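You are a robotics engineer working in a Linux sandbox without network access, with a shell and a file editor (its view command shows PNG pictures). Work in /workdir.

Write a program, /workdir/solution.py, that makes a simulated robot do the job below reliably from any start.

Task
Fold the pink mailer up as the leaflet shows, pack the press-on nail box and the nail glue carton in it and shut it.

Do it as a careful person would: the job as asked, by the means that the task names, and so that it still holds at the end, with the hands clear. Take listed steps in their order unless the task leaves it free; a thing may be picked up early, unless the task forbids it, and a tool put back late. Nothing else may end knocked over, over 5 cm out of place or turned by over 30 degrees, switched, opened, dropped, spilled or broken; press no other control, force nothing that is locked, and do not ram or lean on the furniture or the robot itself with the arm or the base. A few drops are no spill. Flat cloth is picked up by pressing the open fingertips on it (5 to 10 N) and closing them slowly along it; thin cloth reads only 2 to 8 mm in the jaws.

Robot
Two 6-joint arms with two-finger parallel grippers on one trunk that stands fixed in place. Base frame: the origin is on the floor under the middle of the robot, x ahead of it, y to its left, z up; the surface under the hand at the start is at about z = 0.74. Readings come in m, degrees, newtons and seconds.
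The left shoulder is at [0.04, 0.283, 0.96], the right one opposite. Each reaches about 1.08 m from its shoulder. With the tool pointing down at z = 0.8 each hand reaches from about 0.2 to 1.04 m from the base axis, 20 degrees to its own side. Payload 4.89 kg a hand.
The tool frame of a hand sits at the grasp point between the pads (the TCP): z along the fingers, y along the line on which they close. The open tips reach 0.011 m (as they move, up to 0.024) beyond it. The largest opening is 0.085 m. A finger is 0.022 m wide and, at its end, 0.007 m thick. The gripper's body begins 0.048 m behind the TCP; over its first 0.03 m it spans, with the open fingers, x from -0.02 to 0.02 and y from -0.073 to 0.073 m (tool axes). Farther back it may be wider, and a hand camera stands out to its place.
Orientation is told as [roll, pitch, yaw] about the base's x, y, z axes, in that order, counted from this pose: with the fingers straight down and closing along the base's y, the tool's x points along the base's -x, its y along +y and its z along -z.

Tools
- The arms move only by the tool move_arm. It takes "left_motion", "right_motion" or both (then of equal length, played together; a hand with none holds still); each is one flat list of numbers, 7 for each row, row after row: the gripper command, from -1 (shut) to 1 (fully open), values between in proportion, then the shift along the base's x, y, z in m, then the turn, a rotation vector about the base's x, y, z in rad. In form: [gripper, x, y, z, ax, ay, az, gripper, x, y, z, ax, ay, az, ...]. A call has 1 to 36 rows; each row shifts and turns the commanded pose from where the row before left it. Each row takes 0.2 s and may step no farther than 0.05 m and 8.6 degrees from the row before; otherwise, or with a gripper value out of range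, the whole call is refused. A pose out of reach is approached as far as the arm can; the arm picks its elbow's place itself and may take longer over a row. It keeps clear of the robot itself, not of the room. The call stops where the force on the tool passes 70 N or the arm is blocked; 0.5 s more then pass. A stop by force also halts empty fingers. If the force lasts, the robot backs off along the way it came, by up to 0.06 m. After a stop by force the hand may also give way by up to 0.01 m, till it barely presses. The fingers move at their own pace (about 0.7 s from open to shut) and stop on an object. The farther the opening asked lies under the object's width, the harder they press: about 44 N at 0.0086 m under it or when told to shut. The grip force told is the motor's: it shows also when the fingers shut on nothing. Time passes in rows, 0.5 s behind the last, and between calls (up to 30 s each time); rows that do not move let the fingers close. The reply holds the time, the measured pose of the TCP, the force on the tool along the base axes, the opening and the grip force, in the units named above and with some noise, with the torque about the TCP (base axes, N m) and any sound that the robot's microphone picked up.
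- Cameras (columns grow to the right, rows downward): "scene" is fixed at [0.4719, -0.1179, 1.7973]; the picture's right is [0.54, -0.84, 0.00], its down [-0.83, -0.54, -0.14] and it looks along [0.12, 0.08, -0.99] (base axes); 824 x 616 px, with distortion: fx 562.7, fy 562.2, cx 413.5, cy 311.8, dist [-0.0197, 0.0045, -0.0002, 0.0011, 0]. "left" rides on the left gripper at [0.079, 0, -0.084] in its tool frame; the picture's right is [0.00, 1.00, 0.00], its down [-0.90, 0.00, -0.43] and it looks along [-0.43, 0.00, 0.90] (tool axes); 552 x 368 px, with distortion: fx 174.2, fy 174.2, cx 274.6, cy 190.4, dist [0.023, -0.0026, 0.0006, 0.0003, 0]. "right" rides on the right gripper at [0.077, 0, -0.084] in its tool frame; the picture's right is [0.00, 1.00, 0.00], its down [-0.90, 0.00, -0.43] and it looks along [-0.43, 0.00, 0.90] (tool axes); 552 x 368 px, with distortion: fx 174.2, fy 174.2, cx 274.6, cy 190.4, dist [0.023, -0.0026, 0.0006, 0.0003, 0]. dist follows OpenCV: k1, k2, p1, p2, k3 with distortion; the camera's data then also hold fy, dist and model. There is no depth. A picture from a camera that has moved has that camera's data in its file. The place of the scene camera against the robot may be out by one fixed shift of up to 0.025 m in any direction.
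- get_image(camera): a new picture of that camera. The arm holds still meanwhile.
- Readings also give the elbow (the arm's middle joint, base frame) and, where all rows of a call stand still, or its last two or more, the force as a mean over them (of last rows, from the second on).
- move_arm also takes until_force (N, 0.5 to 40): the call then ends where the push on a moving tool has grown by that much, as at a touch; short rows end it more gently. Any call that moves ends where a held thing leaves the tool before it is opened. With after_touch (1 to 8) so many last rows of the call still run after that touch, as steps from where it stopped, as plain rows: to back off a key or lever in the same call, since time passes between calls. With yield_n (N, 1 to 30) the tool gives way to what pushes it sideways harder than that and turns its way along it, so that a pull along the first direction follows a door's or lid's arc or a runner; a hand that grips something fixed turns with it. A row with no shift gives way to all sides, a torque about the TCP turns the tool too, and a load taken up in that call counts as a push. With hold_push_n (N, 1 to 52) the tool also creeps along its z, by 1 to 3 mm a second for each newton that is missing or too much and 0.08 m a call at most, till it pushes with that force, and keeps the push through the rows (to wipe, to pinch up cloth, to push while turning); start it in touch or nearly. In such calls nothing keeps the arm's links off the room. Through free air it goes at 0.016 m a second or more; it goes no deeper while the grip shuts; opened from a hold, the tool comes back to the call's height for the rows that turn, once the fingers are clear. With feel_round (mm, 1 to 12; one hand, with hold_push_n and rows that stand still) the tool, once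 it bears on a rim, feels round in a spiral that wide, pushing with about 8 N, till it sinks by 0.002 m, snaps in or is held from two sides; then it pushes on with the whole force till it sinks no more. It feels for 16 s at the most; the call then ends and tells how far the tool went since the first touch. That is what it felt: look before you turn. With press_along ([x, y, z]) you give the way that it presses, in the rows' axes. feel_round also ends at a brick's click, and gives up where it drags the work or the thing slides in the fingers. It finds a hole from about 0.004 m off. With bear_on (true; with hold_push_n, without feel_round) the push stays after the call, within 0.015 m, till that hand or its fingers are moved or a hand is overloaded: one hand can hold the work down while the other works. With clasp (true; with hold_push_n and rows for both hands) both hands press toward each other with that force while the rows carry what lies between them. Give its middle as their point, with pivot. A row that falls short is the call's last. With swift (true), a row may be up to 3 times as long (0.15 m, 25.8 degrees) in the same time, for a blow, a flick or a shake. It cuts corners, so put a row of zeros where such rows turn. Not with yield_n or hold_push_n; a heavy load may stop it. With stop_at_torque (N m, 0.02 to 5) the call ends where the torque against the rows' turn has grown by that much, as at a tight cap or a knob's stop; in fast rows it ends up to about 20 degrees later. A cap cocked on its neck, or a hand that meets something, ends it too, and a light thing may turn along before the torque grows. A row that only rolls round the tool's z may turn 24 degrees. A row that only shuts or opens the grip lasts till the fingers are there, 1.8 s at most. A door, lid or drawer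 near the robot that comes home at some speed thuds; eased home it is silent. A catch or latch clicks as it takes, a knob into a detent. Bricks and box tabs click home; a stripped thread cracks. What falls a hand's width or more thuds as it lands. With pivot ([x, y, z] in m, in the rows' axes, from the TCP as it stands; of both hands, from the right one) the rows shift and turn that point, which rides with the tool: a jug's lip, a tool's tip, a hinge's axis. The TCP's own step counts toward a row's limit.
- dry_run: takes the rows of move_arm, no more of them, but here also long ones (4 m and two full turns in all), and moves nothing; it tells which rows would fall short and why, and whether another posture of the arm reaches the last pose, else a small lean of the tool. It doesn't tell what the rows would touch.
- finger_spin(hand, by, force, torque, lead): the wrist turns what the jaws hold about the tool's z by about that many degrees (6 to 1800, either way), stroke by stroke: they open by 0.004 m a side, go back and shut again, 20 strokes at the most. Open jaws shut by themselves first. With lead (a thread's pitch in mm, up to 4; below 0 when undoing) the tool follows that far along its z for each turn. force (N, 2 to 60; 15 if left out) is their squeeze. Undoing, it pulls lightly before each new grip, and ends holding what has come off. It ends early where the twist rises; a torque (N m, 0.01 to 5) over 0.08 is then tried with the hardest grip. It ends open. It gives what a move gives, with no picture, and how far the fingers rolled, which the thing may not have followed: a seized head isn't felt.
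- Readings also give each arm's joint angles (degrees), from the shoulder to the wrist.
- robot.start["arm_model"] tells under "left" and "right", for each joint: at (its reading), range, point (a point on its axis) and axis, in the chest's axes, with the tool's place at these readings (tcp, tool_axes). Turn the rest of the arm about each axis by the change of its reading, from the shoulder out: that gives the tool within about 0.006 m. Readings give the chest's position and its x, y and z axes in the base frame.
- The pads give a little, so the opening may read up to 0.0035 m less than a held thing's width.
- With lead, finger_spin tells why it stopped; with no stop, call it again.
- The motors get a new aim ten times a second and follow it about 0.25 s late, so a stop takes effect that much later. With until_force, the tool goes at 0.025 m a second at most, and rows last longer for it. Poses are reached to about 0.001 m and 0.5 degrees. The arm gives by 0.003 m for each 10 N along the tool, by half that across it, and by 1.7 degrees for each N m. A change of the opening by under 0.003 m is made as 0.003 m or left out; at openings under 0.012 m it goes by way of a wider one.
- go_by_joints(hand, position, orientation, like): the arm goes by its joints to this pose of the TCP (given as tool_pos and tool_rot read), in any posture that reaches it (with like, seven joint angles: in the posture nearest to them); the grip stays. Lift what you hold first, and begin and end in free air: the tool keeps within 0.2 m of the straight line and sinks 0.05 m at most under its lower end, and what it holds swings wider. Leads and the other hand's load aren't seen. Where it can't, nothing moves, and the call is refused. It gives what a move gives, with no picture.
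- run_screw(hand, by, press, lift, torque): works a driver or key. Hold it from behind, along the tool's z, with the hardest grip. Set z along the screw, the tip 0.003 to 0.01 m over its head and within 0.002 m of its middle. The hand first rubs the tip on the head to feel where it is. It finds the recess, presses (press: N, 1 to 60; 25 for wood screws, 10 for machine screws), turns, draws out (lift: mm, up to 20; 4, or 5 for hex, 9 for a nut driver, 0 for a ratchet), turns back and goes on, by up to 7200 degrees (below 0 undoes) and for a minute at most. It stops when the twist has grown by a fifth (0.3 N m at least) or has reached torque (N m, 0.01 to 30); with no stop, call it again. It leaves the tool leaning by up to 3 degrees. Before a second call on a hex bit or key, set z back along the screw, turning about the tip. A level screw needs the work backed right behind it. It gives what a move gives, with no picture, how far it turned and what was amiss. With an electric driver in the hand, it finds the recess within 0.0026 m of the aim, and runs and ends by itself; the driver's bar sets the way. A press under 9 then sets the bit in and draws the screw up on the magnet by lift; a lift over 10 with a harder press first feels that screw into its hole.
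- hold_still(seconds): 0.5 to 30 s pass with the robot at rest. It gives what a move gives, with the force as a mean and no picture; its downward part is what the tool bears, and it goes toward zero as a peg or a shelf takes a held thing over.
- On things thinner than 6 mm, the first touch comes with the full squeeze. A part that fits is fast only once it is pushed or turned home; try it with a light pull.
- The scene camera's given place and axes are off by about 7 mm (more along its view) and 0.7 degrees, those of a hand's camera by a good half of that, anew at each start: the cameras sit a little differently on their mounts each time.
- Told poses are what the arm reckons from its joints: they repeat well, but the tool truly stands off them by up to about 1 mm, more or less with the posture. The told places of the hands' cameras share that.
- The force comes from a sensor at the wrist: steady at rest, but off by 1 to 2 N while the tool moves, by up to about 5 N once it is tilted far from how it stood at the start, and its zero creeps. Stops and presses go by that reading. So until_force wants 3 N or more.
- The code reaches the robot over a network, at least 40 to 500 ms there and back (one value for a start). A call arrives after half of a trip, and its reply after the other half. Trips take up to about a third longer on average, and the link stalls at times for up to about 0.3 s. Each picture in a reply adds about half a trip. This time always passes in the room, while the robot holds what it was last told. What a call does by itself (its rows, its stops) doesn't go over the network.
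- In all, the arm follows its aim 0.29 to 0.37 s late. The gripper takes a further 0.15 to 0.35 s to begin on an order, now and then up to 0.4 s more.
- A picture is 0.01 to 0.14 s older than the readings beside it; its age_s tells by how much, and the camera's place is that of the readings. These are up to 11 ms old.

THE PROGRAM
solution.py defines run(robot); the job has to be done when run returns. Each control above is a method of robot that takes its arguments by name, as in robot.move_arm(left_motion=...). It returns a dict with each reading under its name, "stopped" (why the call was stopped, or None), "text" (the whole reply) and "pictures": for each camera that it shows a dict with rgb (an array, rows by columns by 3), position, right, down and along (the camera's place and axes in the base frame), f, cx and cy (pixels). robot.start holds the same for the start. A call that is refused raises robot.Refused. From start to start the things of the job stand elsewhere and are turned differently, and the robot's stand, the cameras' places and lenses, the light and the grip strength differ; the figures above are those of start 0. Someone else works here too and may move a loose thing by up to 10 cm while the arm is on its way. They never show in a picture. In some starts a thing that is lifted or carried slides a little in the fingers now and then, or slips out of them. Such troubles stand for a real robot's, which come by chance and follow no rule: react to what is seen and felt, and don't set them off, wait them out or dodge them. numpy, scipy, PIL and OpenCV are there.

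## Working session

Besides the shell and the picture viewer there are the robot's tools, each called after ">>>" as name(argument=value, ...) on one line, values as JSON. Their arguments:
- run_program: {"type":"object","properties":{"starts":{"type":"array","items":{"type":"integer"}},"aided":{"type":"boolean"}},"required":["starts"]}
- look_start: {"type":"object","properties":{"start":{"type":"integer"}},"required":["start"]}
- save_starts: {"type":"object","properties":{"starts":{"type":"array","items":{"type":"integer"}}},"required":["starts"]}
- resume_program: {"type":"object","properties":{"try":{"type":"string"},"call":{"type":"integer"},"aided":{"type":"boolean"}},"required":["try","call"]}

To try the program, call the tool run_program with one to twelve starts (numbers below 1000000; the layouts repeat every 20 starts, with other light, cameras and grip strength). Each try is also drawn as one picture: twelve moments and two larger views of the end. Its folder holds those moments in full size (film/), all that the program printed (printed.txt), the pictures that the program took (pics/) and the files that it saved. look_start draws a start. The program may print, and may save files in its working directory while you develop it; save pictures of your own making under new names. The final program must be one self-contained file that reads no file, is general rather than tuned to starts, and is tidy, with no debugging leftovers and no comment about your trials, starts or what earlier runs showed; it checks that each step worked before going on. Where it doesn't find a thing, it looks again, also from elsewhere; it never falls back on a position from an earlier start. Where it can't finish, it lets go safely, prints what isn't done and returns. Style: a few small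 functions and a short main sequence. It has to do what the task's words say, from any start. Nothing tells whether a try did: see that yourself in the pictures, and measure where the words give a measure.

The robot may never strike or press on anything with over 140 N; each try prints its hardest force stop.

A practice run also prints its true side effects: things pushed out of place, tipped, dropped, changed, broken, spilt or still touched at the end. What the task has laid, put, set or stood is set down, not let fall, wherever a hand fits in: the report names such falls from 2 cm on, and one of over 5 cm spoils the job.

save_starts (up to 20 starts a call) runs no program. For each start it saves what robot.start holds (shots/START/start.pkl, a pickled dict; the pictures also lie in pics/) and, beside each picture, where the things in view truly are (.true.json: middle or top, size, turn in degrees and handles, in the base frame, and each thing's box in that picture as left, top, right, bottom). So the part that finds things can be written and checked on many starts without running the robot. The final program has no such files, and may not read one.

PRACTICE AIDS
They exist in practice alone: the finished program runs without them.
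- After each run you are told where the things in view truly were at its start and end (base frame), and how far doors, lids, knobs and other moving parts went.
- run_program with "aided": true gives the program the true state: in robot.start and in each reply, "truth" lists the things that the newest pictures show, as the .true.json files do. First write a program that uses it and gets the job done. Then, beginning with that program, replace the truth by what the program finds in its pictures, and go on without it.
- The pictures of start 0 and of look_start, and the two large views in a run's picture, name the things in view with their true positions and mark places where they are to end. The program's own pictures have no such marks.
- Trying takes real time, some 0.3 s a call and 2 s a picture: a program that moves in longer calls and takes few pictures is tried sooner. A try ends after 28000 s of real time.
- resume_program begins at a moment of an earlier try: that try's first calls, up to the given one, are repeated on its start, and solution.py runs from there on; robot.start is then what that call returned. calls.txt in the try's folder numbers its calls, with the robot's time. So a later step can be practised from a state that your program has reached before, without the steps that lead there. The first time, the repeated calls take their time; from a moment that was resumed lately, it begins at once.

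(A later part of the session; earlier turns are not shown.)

```bash
cd /workdir; cat dev/f/1_see.py; cat dev/f/9_dev.py; cat dev/res.py dev/st.py dev/build.sh
```

```text
# ---------------------------------------------------------------- the mailer's model

def both_halves(half):
    return half+[(u, -v) for u, v in half[::-1]]


def blank():
    """The blank's panels, each with its parent, a point and the axis of its crease, and its outline."""
    tuck = [(217.6, 77.1), (249, 77), (257, 75.3), (264, 70.8), (268.6, 64), (270.2, 56)]
    ear = [(57, 90), (57, 136), (60, 139.4), (95, 139.4), (109.5, 113.5), (110.7, 90)]
    wing = [(115.5, 82), (119, 94.5), (127, 106.8), (142.4, 120.8), (162, 131.8), (194, 131.2), (211.6, 82)]
    panels = {'floor': (None, (0, 0), (0, 0), both_halves([(-54, 93), (54, 93)])),
              'front': ('floor', (-54, 0), (0, 1), both_halves([(-112.5, 10), (-112.5, 90), (-54, 90)])),
              'back': ('floor', (54, 0), (0, -1), both_halves([(54, 90), (113, 90)])),
              'lid': ('back', (113, 0), (0, -1), both_halves([(113, 82), (217.6, 82)])),
              'tuck': ('lid', (217.6, 0), (0, -1), both_halves(tuck))}
    for s in HANDS:
        for name, parent, crease, outline in (
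                ('front ear', 'front', 90, [(-u, v) for u, v in ear]),
                ('back ear', 'back', 90, ear),
                ('outer', 'floor', 93.2, [(-55.5, 93.2), (-55.5, 152.4), (55.5, 152.4), (55.5, 93.2)]),
                ('top', ('outer', s), 152.4, [(-52, 152.4), (-52, 159.1), (52, 159.1), (52, 152.4)]),
                ('inner', ('top', s), 159.1, [(-51, 159.1), (-48.3, 216.6), (48.3, 216.6), (51, 159.1)]),
                ('wing', 'lid', 82, wing)):
            panels[name, s] = parent, (0, s*crease), (s, 0), [(u, s*v) for u, v in outline]
    return panels


def rim(corners):
    """Points along an outline; with each, a second one farther along and a third one outside."""
    points = []
    for p, q in zip(corners, np.roll(corners, -1, 0)):
        length = np.linalg.norm(q-p)
        along = (q-p)/length
        outward = np.array([along[1], -along[0]])
        outward *= np.sign((p-corners.mean(0)) @ outward)
        count = int(length/6+0.3)
        points += [p+(q-p)*(k+0.5)/count+[[0, 0], along, outward] for k in range(count)]
    return np.array(points)


PANELS = blank()
CREASES = list(PANELS)[1:]
OUTLINES = {name: np.array(panel[3], float) for name, panel in PANELS.items()}
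RIMS = {name: rim(outline) for name, outline in OUTLINES.items()}
# How far a fit may expect the mailer's place, and each camera's shift and turn on its mount, to be off.
PLACE = {'x': 30, 'y': 30, 'yaw': 10}
MOUNTS = {('mount', s, i): leeway for s in HANDS for i, leeway in enumerate((3, 3, 8, 0.3, 0.3, 0.3))}


def frames(state):
    """Turn and shift that take each panel from the flat blank to where it is."""
    origin = np.array([state['x'], state['y'], TABLE+1.5+54*sin(abs(state['tilt']))])
    placed = {None: (turn('yz', -state['tilt'], state['yaw']), origin)}
    for name, (parent, point, axis, _) in PANELS.items():
        R, t = placed[parent]
        point, bend = np.append(point, 0), cv2.Rodrigues(np.radians(state.get(name, 0))*np.append(axis, 0.))[0]
        placed[name] = R @ bend, t+R @ (point-bend @ point)
    return placed


# ---------------------------------------------------------------- seeing

WOOD = np.array([185, 148, 100])
GRIPPER = [[(34, 40*s, z) for s in HANDS for z in (-60, -80)]]
GRIPPER += [[(13, 40*s, 14), (13, 53*s, 14), (15, 38*s, -25), (15, 58*s, -25)] for s in HANDS]
GRIPPER += [[(18, 38*s, -25), (18, 68*s, -30), (22, 8*s, -70), (18, 76*s, -70)] for s in HANDS]


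def likely(*signs):
    """1 where all these are well above zero, -1 where one is well below."""
    return np.clip(np.min(signs, 0)/0.12, -1, 1)


def across(image, at, normal, offsets):
    return cv2.remap(image, np.float32(at[:, None]+normal[:, None]*offsets[:, None]), None, cv2.INTER_LINEAR)


def disc(radius):
    return cv2.getStructuringElement(cv2.MORPH_ELLIPSE, (2*int(radius)+1,)*2)


class View:
    """A hand camera's picture, with its own gripper masked and its colours balanced on the table's wood."""

    def __init__(self, picture, side, tool):
        self.picture, self.side = picture, side
        self.centre, self.axes = np.array(picture['position'])*1000, np.array([picture[k] for k in ('right', 'down', 'along')])
        parts = [tool[0]+[(x*i, y, z) for x, y, z in part for i in (-1, 1)] @ tool[1].T for part in GRIPPER]
        self.clear = 1-self.fill(cv2.convexHull(np.float32(self.project({}, part))) for part in parts)
        rgb = cv2.GaussianBlur(np.float32(picture['rgb']), (0, 0), 0.8)
        lit = rgb[(self.clear > 0) & (rgb.sum(2) > np.median(rgb.sum(2)))]
        pinkness = np.log(lit+4) @ [1, -2, 1]
        rgb *= WOOD/lit[pinkness <= np.percentile(pinkness, 35)].mean(0)
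        r, g, b = self.logs = np.log(rgb+4).transpose(2, 0, 1)
        self.pinkness, self.pink = rgb @ np.float32([1, -2, 1]), likely(r+b-2*g-0.17)*self.clear
        self.sure = np.float32(cv2.erode(np.uint8(self.pink > 0), disc(1)))-cv2.erode(np.uint8(self.pink < 0), disc(2))

    def like_good(self, side, inside):
        """Likeness to the white and purple box, or to the green carton, which looks redder inside the pink mailer."""
        r, g, b = self.logs
        if side < 0:
            return likely(g-r+(0.35 if inside else 0.1), 4.6-g)
        return np.maximum(likely(2*(b-r+0.3), r-g, r-4), 2*likely(b-r+0.2, r+b-2*g-0.25)+1)

    def project(self, state, points):
        mount = np.array([state.get(('mount', self.side, i), 0.) for i in range(6)])
        q = (points-self.centre) @ self.axes.T @ cv2.Rodrigues(np.radians(mount[3:]))[0]+mount[:3]
        x, y = np.moveaxis(np.clip(q[..., :2]/np.maximum(q[..., 2:], 1), -4, 4), -1, 0)
        (k1, k2, p1, p2, _), r = self.picture['dist'], np.minimum(x*x+y*y, 5)
        k = 1+r*(k1+r*k2)
        x, y = x*k+2*p1*x*y+p2*(r+2*x*x), y*k+p1*(r+2*y*y)+2*p2*x*y
        return np.stack([self.picture['f']*x+self.picture['cx'], self.picture['fy']*y+self.picture['cy']], -1)

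    def on_faces(self, state, placed, points):
        """Pixels of each panel's points, taken on the face that it turns toward the camera."""
        def face(name, R, t):
            return points[name] @ R[:, :2].T+t+R[:, 2]*np.clip(R[:, 2] @ (self.centre-t), -1.5, 1.5)
        return self.project(state, np.concatenate([face(name, *placed[name]) for name in PANELS]))

    def fill(self, polygons):
        mask = np.zeros(self.picture['rgb'].shape[:2], np.uint8)
        for polygon in polygons:
            cv2.fillConvexPoly(mask, np.int32(polygon*8), 1, shift=3)
        return mask

    def silhouette(self, state, placed):
        ends = np.cumsum([len(outline) for outline in OUTLINES.values()])
        return self.fill(np.split(self.on_faces(state, placed, OUTLINES), ends[:-1]))

    def edges(self, state, reach):
        """Which rim points lie on the silhouette, their normals, where the pink ends across each, and whether it does."""
        placed = frames(state)
        at, along, outside = self.on_faces(state, placed, RIMS).transpose(1, 0, 2)
        normal = (along-at)[:, ::-1]*[1, -1]
        normal *= np.sign(np.sum(normal*(outside-at), 1, keepdims=True))/(np.linalg.norm(normal, axis=1, keepdims=True)+1e-9)
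        free = np.float32(self.clear > self.silhouette(state, placed))
        chosen = across(free, at, normal, np.array([2, 3.5])).min(1) > 0.5
        offsets = np.arange(-reach-2, reach+2.1, 0.5)
        profile = across(self.pink, at, normal, offsets)
        drop = np.minimum(profile[:, :-8], -profile[:, 8:])+(profile[:, 3:-5]-profile[:, 5:-3])/2
        best = np.argmax(drop-abs(offsets[4:-4])*0.7/reach, 1)
        at, found = at+normal*offsets[best+4, None], drop[np.arange(len(at)), best] > 0.7
        for _ in range(2):
            profile = across(self.pinkness, at, normal, np.arange(-2.5, 2.6, 0.5))
            share = (profile[:, 1:-1]-profile[:, -1:])/np.maximum(profile[:, :1]-profile[:, -1:], 3)
            at = at+normal*(np.clip(share, 0, 1).sum(1, keepdims=True)-4.5)/2
        return chosen, normal[chosen], at[chosen], found[chosen]


def cover(views, state):
    """Surely pink pixels less surely other ones inside the mailer's silhouettes."""
    placed = frames(state)
    return sum(view.sure[view.silhouette(state, placed) > 0].sum() for view in views)


def refine(views, state, leeway, reaches=(12, 8, 5, 3, 3, 2)):
    """Fits the values named in leeway to the pink's edges; also gives the share of the outline that then fits."""
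    def misses(state):
        placed = frames(state)
        return np.concatenate([np.sum((view.on_faces(state, placed, RIMS)[chosen, 0]-at)*normal, 1)
                               for view, (chosen, normal, at, _) in zip(views, edges)])
    start, stiffness = state, np.array(list(leeway.values()), float)**-2
    for reach in reaches:
        edges = [view.edges(state, reach) for view in views]
        miss, found = misses(state), np.concatenate([edge[3] for edge in edges])
        slopes = np.array([(misses({**state, key: state[key]+0.05})-miss)/0.05 for key in leeway])
        weighted, strayed = slopes*found/(1+(3*miss/reach)**2), np.array([state[key]-start[key] for key in leeway])
        change = np.linalg.solve(weighted @ slopes.T+np.diag(stiffness), weighted @ miss+stiffness*strayed)
        state = {**state, **{key: state[key]-step for key, step in zip(leeway, change)}}
    return state, np.sum(found & (abs(miss) < 1.5))/max(len(miss), 50)


def follow(views, state, hoped):
    """Fits the mailer to the pictures, when its creases may be as before, as hoped, or anywhere else."""
    doubt, expected = 25, {**state, **hoped}  # an unexpected shape has to explain this many pixels more
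    guesses = [{**state, **{key: to+k*(state[key]-to) for key, to in hoped.items()}} for k in (0, 0.2, 0.45, 0.7, 1)]
    guesses = [refine(views, guess, PLACE, (12, 8, 5))[0] for guess in guesses[:5 if hoped else 1]]
    state = max(guesses, key=lambda guess: cover(views, guess)-doubt*(guess is not guesses[0]))
    changes = np.array([0, 4, -4, 8, -8, 16, -16, 25, -25, 35, -35, 45, -45, 57, -57, 70, -70, 90, -90])
    for key in [key for key in CREASES if key in hoped or len(views) > 1]*2:
        angles = np.append(np.clip(expected[key]+changes, -25*(key == 'lid'), max(92, expected[key])), state[key])
        surprise = abs(angles-expected[key])
        angle = angles[np.argmax([cover(views, {**state, key: angle}) for angle in angles]-doubt*(surprise > 1)-surprise/2)]
        if angle != state[key]:
            state = refine(views, {**state, key: angle}, PLACE, (5, 3))[0]
    leeway = {key: 6 if key in hoped or abs(state[key]-expected[key]) > 1 else 1.5 for key in CREASES}
    return refine(views, state, {**PLACE, **dict.fromkeys(hoped, 6), **leeway})


def search(views, state):
    """Finds a mailer that has been moved, on a coarse grid of places and turns and then on a finer one."""
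    for shifts, twists in ((range(-125, 126, 25), range(-48, 49, 16)), (range(-16, 17, 8), range(-12, 13, 4))):
        tried = [{**state, 'x': state['x']+x, 'y': state['y']+y, 'yaw': state['yaw']+yaw}
                 for x, y, yaw in itertools.product(shifts, shifts, twists)]
        state = max(tried, key=lambda guess: cover(views, guess))
    return state


def spot(views, state, likeness, outlines, z, near, span, cell, turns):
    """Matches a flat shape to a plan of the views' likeness at height z; gives the best score, x, y and yaw."""
    reach = max(np.linalg.norm(outline, axis=1).max() for outline in outlines)+12
    half, edge = int(reach/cell), int((span+reach)/cell)
    x, y = np.meshgrid(*(centre+cell*np.arange(-edge, edge+1) for centre in near))
    ground = np.stack([x, y, np.full(x.shape, TABLE+z)], -1)
    plan = np.max([cv2.remap(np.where(view.clear, likeness(view), -1), np.float32(view.project(state, ground)), None,
                             cv2.INTER_LINEAR, borderValue=-1) for view in views], 0)
    plan, found = cv2.morphologyEx(plan, cv2.MORPH_CLOSE, disc(6/cell)), []
    for yaw in turns:
        shape = np.zeros((2*half+1,)*2, np.uint8)
        for outline in outlines:
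            cv2.fillConvexPoly(shape, np.int32((outline @ turn('z', -yaw)[:2, :2]/cell+half)*8), 1, shift=3)
        ring = cv2.dilate(shape, disc(9/cell))-shape
        scores = cv2.matchTemplate(plan, np.float32(shape/shape.sum()-0.5*ring/ring.sum()), cv2.TM_CCORR)
        _, score, _, (i, j) = cv2.minMaxLoc(scores)
        found.append((score, x[j+half, i+half], y[j+half, i+half], yaw))
    return max(found)


def spot_good(views, state, side, near, span, z=17, inside=False):
    """A good's x, y and yaw if the views show its top within this span, else None."""
    def match(*where):
        return spot(views, state, lambda view: view.like_good(side, inside), [outline], z, *where)
    outline = np.array(both_halves([(-1, 1), (1, 1)]))*GOODS[side][1:3]/2
    _, x, y, yaw = match(near, span, 3, range(-90, 90, 6))
    score, *place = match((x, y), 25, 1, yaw+np.arange(-12, 13, 1.5))
    return np.array(place) if score > (0.95 if side > 0 else 0.6) else None


# ---------------------------------------------------------------- DEV
import os, sys, pickle, builtins
LOCAL = os.path.exists('sim.py')
def print(*x):
    builtins.print(*x, file=None if LOCAL else open('trace.txt', 'a'))
NAMES = {'front wall': 'front', 'back wall': 'back', 'lid': 'lid', 'tuck flap': 'tuck'}
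for s_, h_ in HANDS.items():
    NAMES.update({f'{h_} {n}': (k, s_) for n, k in (('front ear', 'front ear'), ('back ear', 'back ear'), ('outer wall', 'outer'), ('wall top', 'top'), ('inner wall', 'inner'), ('lid wing', 'wing'))})
def short(k): return k[0].upper() if isinstance(k, str) and k in PANELS and k != 'tuck' else k if isinstance(k, str) else 'lr'[k[1] < 0]+''.join(w[0] for w in k[0].split()).upper()
class D: calls = 0; n = 0; truth = {}; things = {}; job = None; snd = ''; said = {}; step = 'survey'
class Proxy:
    def __init__(s, r): s.r, s.start, s.Refused = r, r.start, r.Refused
    def move_arm(s, **kw):
        r = s.r.move_arm(**kw); D.calls += 1; j = D.job; f = sys._getframe(2); j.reading = r
        D.snd += ''.join(f' {k.upper()}' for k in ('click', 'thud', 'crack') if k in r['text'])
        line = f"{D.calls} {f.f_code.co_name}:{f.f_lineno} t{r['time']}"
        for h in HANDS:
            line += f" | F{j.force(h).round().astype(int).tolist()} o{j.opening(h):.1f} g{j.read(h, 'grasp_force'):.0f}".replace(', ', ',')
        extra = [l for l in r['text'].split('\n') if not re.match(r'(time|chest|left_|right_|(left|right) joints allow)', l)]
        if not LOCAL: print(line, *extra)
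        if r['stopped']: print(f' STOP {D.calls} {f.f_code.co_name}:{f.f_lineno}', r['stopped'][:90])
        elif 'short' in r['text']: print(f' SHORT {D.calls} {f.f_code.co_name}:{f.f_lineno}', [l[:120] for l in extra if 'short' in l])
        return r
    def get_image(s, camera):
        r = s.r.get_image(camera=camera); D.calls += 1; D.n += 1; j = D.job
        for t in r.get('truth') or []:
            n = t['name'].replace('pink mailer ', ''); D.things[n] = t
            if n == 'pink mailer': D.truth.update(x=t['centre'][0]*1000, y=t['centre'][1]*1000, yaw=t['yaw']+90)
            if n in NAMES: D.truth[NAMES[n]] = t['now']
        if not LOCAL: pickle.dump(dict(tag=D.step, cam=camera, pic=r['pictures'][camera], truth=r.get('truth'), state=dict(j.state), call=D.calls, job={k: v for k, v in vars(j).items() if k not in ('robot', 'reading')},
                                       reading={k: v for k, v in j.reading.items() if k != 'pictures'}), open(f'log{D.n:03d}_{D.step}_{camera}.pkl', 'wb'))
        return r
def tell(tag, st):
    T = D.truth; e = ''
    if 'x' in T: e = ' '.join(f'{st[k]-T[k]:+.1f}' for k in PLACE)
    ang = [f'{short(k)}{st[k]:.0f}'+(f'/{T[k]:.0f}' if abs(st[k]-T.get(k, st[k])) > 4 else '') for k in CREASES
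           if abs(st[k]-D.said.get(k, (0, 0))[0]) > 3 or abs(T.get(k, st[k])-D.said.get(k, (0, 0))[1]) > 3 and k in T if not D.said.update({k: (st[k], T.get(k, st[k]))})]
    print(f"{tag} c{D.calls} p{D.n} t{D.job.reading['time']:.0f}{D.snd} {st['x']:.0f},{st['y']:.0f},{st['yaw']:.0f} q{D.share:.2f} [{e}]", *ang); D.snd = ''; D.truth = {}
def wrap(name, before=None, after=None):
    f = globals()[name]
    def g(*a, **k):
        if before: before(*a, **k)
        r = f(*a, **k)
        if after: after(r, *a, **k)
        return r
    g.__name__ = name; globals()[name] = g
wrap('refine', after=lambda r, *a: setattr(D, 'share', r[1]))
wrap('search', before=lambda *a: print(f' search q{D.share:.2f}'))
wrap('look', after=lambda r, j, h, s=HANDS: tell(D.step+'.'*(len(s) < 2), j.state))
wrap('survey', after=lambda r, j: (tell('survey', j.state), print(' mounts', [round(float(j.state[k]), 1) for k in MOUNTS])))
wrap('lift_front', after=lambda r, j, s, *a: print(f' lift {r} level {j.level[s]:.1f}'))
def _good(r, v, st, side, near, span, z=17, red=0):
    t = D.things.get(GOODS[side].name)
    print(f'  good{side} span{span} z{z} s{D.score:.2f}', None if r is None else on_mailer(D.job, side, r).round().tolist(),
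          t and r is not None and f"err {r[0]-t['centre'][0]*1000:+.0f} {r[1]-t['centre'][1]*1000:+.0f} {(r[2]-t['yaw']+90) % 180-90:+.0f} z{t['centre'][2]*1000-740+8.5:.0f} tilt{t['tilt']}" or '')
wrap('spot', after=lambda r, *a: setattr(D, 'score', r[0])); wrap('spot_good', after=_good)
for n_ in ('raise_front', 'raise_back', 'centre', 'bend_front', 'fold_ears', 'roll_side', 'lean_lid', 'pack', 'fold_wing', 'shut'):
    def _b(j, *s, n=n_):
        D.step = n+''.join(map(str, s))
        if LOCAL and not os.environ.get('NOSAVE'): j.robot.r.save(f'/tmp/{D.step}.pkl'); pickle.dump({k: v for k, v in vars(j).items() if k not in ('robot', 'reading')}, open(f'/tmp/{D.step}.job', 'wb'))
    wrap(n_, before=_b)
_Job = Job
def Job(robot):
    D.job = _Job(Proxy(robot)); return D.job
import sys, pickle, glob, subprocess
subprocess.run('sh /workdir/dev/build.sh', shell=True)
jobs = {}
for spec in sys.argv[1].split(','):
    run, n = spec.split(':'); r = pickle.load(open(glob.glob(f'/workdir/runs/{run}/log{int(n):03d}_*.pkl')[0], 'rb'))
    jobs[r['reading']['time']] = r['job']; print(run, 'call', r['call'], r['tag'], r['reading']['time'])
code = open(sys.argv[2]).read() if sys.argv[2].endswith('.py') else sys.argv[2]
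open('/workdir/solution.py', 'a').write(f'''
JOBS = pickle.loads({pickle.dumps(jobs)!r})
def peek(tag, cams=('scene',)):
    T = {{}}
    for c in cams:
        r = D.job.robot.r.get_image(camera=c); D.calls += 1
        for t in r['truth']: T[t['name'].replace('pink mailer ', '')] = t
    m = T.get('pink mailer')
    print('PEEK', tag, m and (m['centre'], m['yaw']+90, m['tilt']), *[f"{{short(NAMES[n])}}{{T[n]['now']:.0f}}" for n in NAMES if n in T and abs(T[n]['now']) > 3])
def run(robot):
    job = Job(robot); saved = JOBS[min(JOBS, key=lambda t: abs(t-robot.start['time']))]
    vars(job).update({{k: v for k, v in saved.items()}}); D.step = 'resumed'
    globals()["job"] = job; exec({code!r}, globals())
''')
import sys,time,os
from sim import Sim
os.environ['NOSAVE']=os.environ.get('NOSAVE','1')
exec(open('../solution.py').read())
r=Sim(int(os.environ.get('START',18))); r.load('/tmp/%s.pkl'%sys.argv[1]); job=Job(r); vars(job).update(pickle.load(open('/tmp/%s.job'%sys.argv[1],'rb')))
def shots(tag, views=((20,30),(-90,0)), **k): r.shot(tag, views, **k); print(tag, *[f"{short(NAMES[t['name'][12:]])}{t['now']:.0f}" for t in r.truth() if abs(t.get('now',0))>3])
try: exec(sys.argv[2])
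finally:
    if r.frames: r.sheet(4 if len(r.frames)<17 else 6)
cd /workdir/dev; cat f/[0-4]_*.py $([ "$1" = final ] || echo f/9_dev.py) > ../solution.py
```

```bash
cd /workdir; cat dev/loc.py; cat dev/show.py; ls dev; ls runs/033_start11 runs/033_start11/pics; cat /tmp/e.py
```

```text
import sys,time
from sim import Sim
exec(open('../solution.py').read())
r=Sim(int(sys.argv[1])); t=time.time(); run(r); print(time.time()-t); r.shot('end'); r.sheet(2)
import sys, pickle, glob, numpy as np, cv2
ims=[]
for f in sys.argv[2:]:
    for g in sorted(glob.glob(f)):
        im = pickle.load(open(g,'rb'))['pic']['rgb'][..., ::-1].copy() if g.endswith('pkl') else cv2.resize(cv2.imread(g),(552,368))
        cv2.putText(im, g.split('/',1)[1][-40:], (4,14), 0, .45, (0,255,255), 1); ims.append(im)
n=int(sys.argv[1]); ims+= [ims[0]*0]*(-len(ims)%n)
cv2.imwrite('view/a.png', np.vstack([np.hstack(ims[i:i+n]) for i in range(0,len(ims),n)]))
build.sh
core.py
draw.py
e1.py
e2.py
e3.py
e4.py
e5.py
e6.py
e7.py
f
from.py
lay.py
lib.py
loc.py
loc0.py
m1.py
m2.py
m3.py
mr.py
prof.py
res.py
see.py
sheet.py
show.py
sim.py
st.py
steps.py
steps2.py
steps_old1.py
steps_old2.py
steps_old3.py
t1.py
t2.py
t3.py
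t4.py
vis.py
vt.py
vt2.py
runs/033_start11:
calls.txt
film
film.png
log001_resumed_right.pkl
pics
printed.txt
solution.py
trace.txt

runs/033_start11/pics:
143_right.json
143_right.png
145_right.json
145_right.png
150_scene.json
150_scene.png
151_left.json
151_left.png
152_right.json
152_right.png
154_scene.json
154_scene.png
155_left.json
155_left.png
156_right.json
156_right.png
159_scene.json
159_scene.png
160_left.json
160_left.png
161_right.json
161_right.png
163_scene.json
163_scene.png
164_left.json
164_left.png
165_right.json
165_right.png
167_scene.json
167_scene.png
168_left.json
168_left.png
169_right.json
169_right.png
look(job, {('outer', 1): 36}, [-1])
side=1
job.go({-side: [on_ears(57, 70), on_ears(57, 8)]+[on_ears(t, -2) for t in range(57, 82, 3)]})
job.go({side: [under_side(t, 0) for t in np.linspace(36, 90, 7)]}, step=20)
job.go({-side: [on_ears(t, dz) for t, dz in ((84, -2), (87, -2), (90, -2), (90, -5), (90, -7), (90, -7))]})
C=('scene','left','right')
peek('up',C)
job.go({side: [under_side(90, f) for f in (*np.linspace(0, 112, 9), 112)]}, step=20)
peek('curled',C)
def lead(outer, fold, clear=0):
    point, normal = inner_wall(outer, fold, 44)
    return pose(0, *point+clear*normal, out=46, gap=74, y=-37)
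job.go({side: [under_side(*p) for p in ((85, 90), (70, 70), (55, 58), (42, 45, 15))]+[lead(42, 45, 35)]*4}, step=25)
job.go({side: [lead(*p) for p in ((46, 55), (55, 61), (65, 68), (75, 76), (83, 83))]+[round_side(90, extra=2)]*2}, step=15)
peek('round',C)
job.go({side: [round_side(f) for f in np.linspace(90, 127.5, 6)]})
peek('127',C)
job.go({side: [round_side(f) for f in (135, 142.5, 150, 150)]+[pose(0, 84.5, 22, gap=21)]*2})
peek('pinch',C)
```

```bash
cd /workdir; cat runs/033_start11/trace.txt; python3 dev/show.py 3 'runs/033_start11/pics/15[0-6]*.png' 'runs/033_start11/pics/159*.png' 'runs/033_start11/pics/16[0-9]*.png'; ls dev/view view 2>/dev/null | head
```

```text
1 views_from:391 t226.0 | F[-1,-1,0] o0.0 g19 | F[-1,0,0] o84.8 g0
resumed. c2 p1 t226 496,78,1 q0.91 [+1.5 -1.7 +0.6] F69 B51 lFE82 lBE79 lO37 rFE81 rBE78
3 <module>:3 t241.6 | F[-1,-1,-1] o0.0 g20 | F[-1,1,4] o34.9 g0
4 <module>:4 t243.7 | F[-1,0,-1] o0.0 g20 | F[-1,0,4] o34.9 g0
5 <module>:5 t245.6 | F[0,1,-1] o0.0 g20 | F[-2,-1,11] o20.0 g0
PEEK up ([0.494, 0.08, 0.744], 0.0, 1) B90 lFE87 lBE89 lO84 lT4 lI4 rFE79 rBE81
9 <module>:8 t248.8 | F[0,1,4] o0.0 g19 | F[-2,0,9] o20.0 g1
PEEK curled ([0.494, 0.079, 0.741], 1.0, 0) B90 L-11 lFE98 lO90 lT57 lI52 rFE79 rBE80
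13 <module>:13 t252.7 | F[0,0,-1] o74.8 g0 | F[-2,0,9] o20.0 g0
14 <module>:14 t256.2 | F[0,0,1] o70.0 g0 | F[-2,0,8] o20.4 g1
PEEK round ([0.495, 0.079, 0.741], 0.0, 0) F68 B90 lFE94 lO90 lT49 lI38 rFE79 rBE80
18 <module>:16 t258.6 | F[-1,-1,2] o46.1 g1 | F[-2,0,9] o20.0 g0
PEEK 127 ([0.495, 0.079, 0.741], 1.0, 0) F68 B90 lFE89 lO88 lT51 lI76 rFE79 rBE80
22 <module>:18 t261.3 | F[-3,-6,17] o31.2 g19 | F[-2,0,5] o20.0 g0
PEEK pinch ([0.495, 0.082, 0.741], 1.0, 0) F68 B88 lFE89 lO89 lT37 lI109 rFE79 rBE77
view:
a.png
all.png
b.png
blank.png
leaf.png
s.png
```

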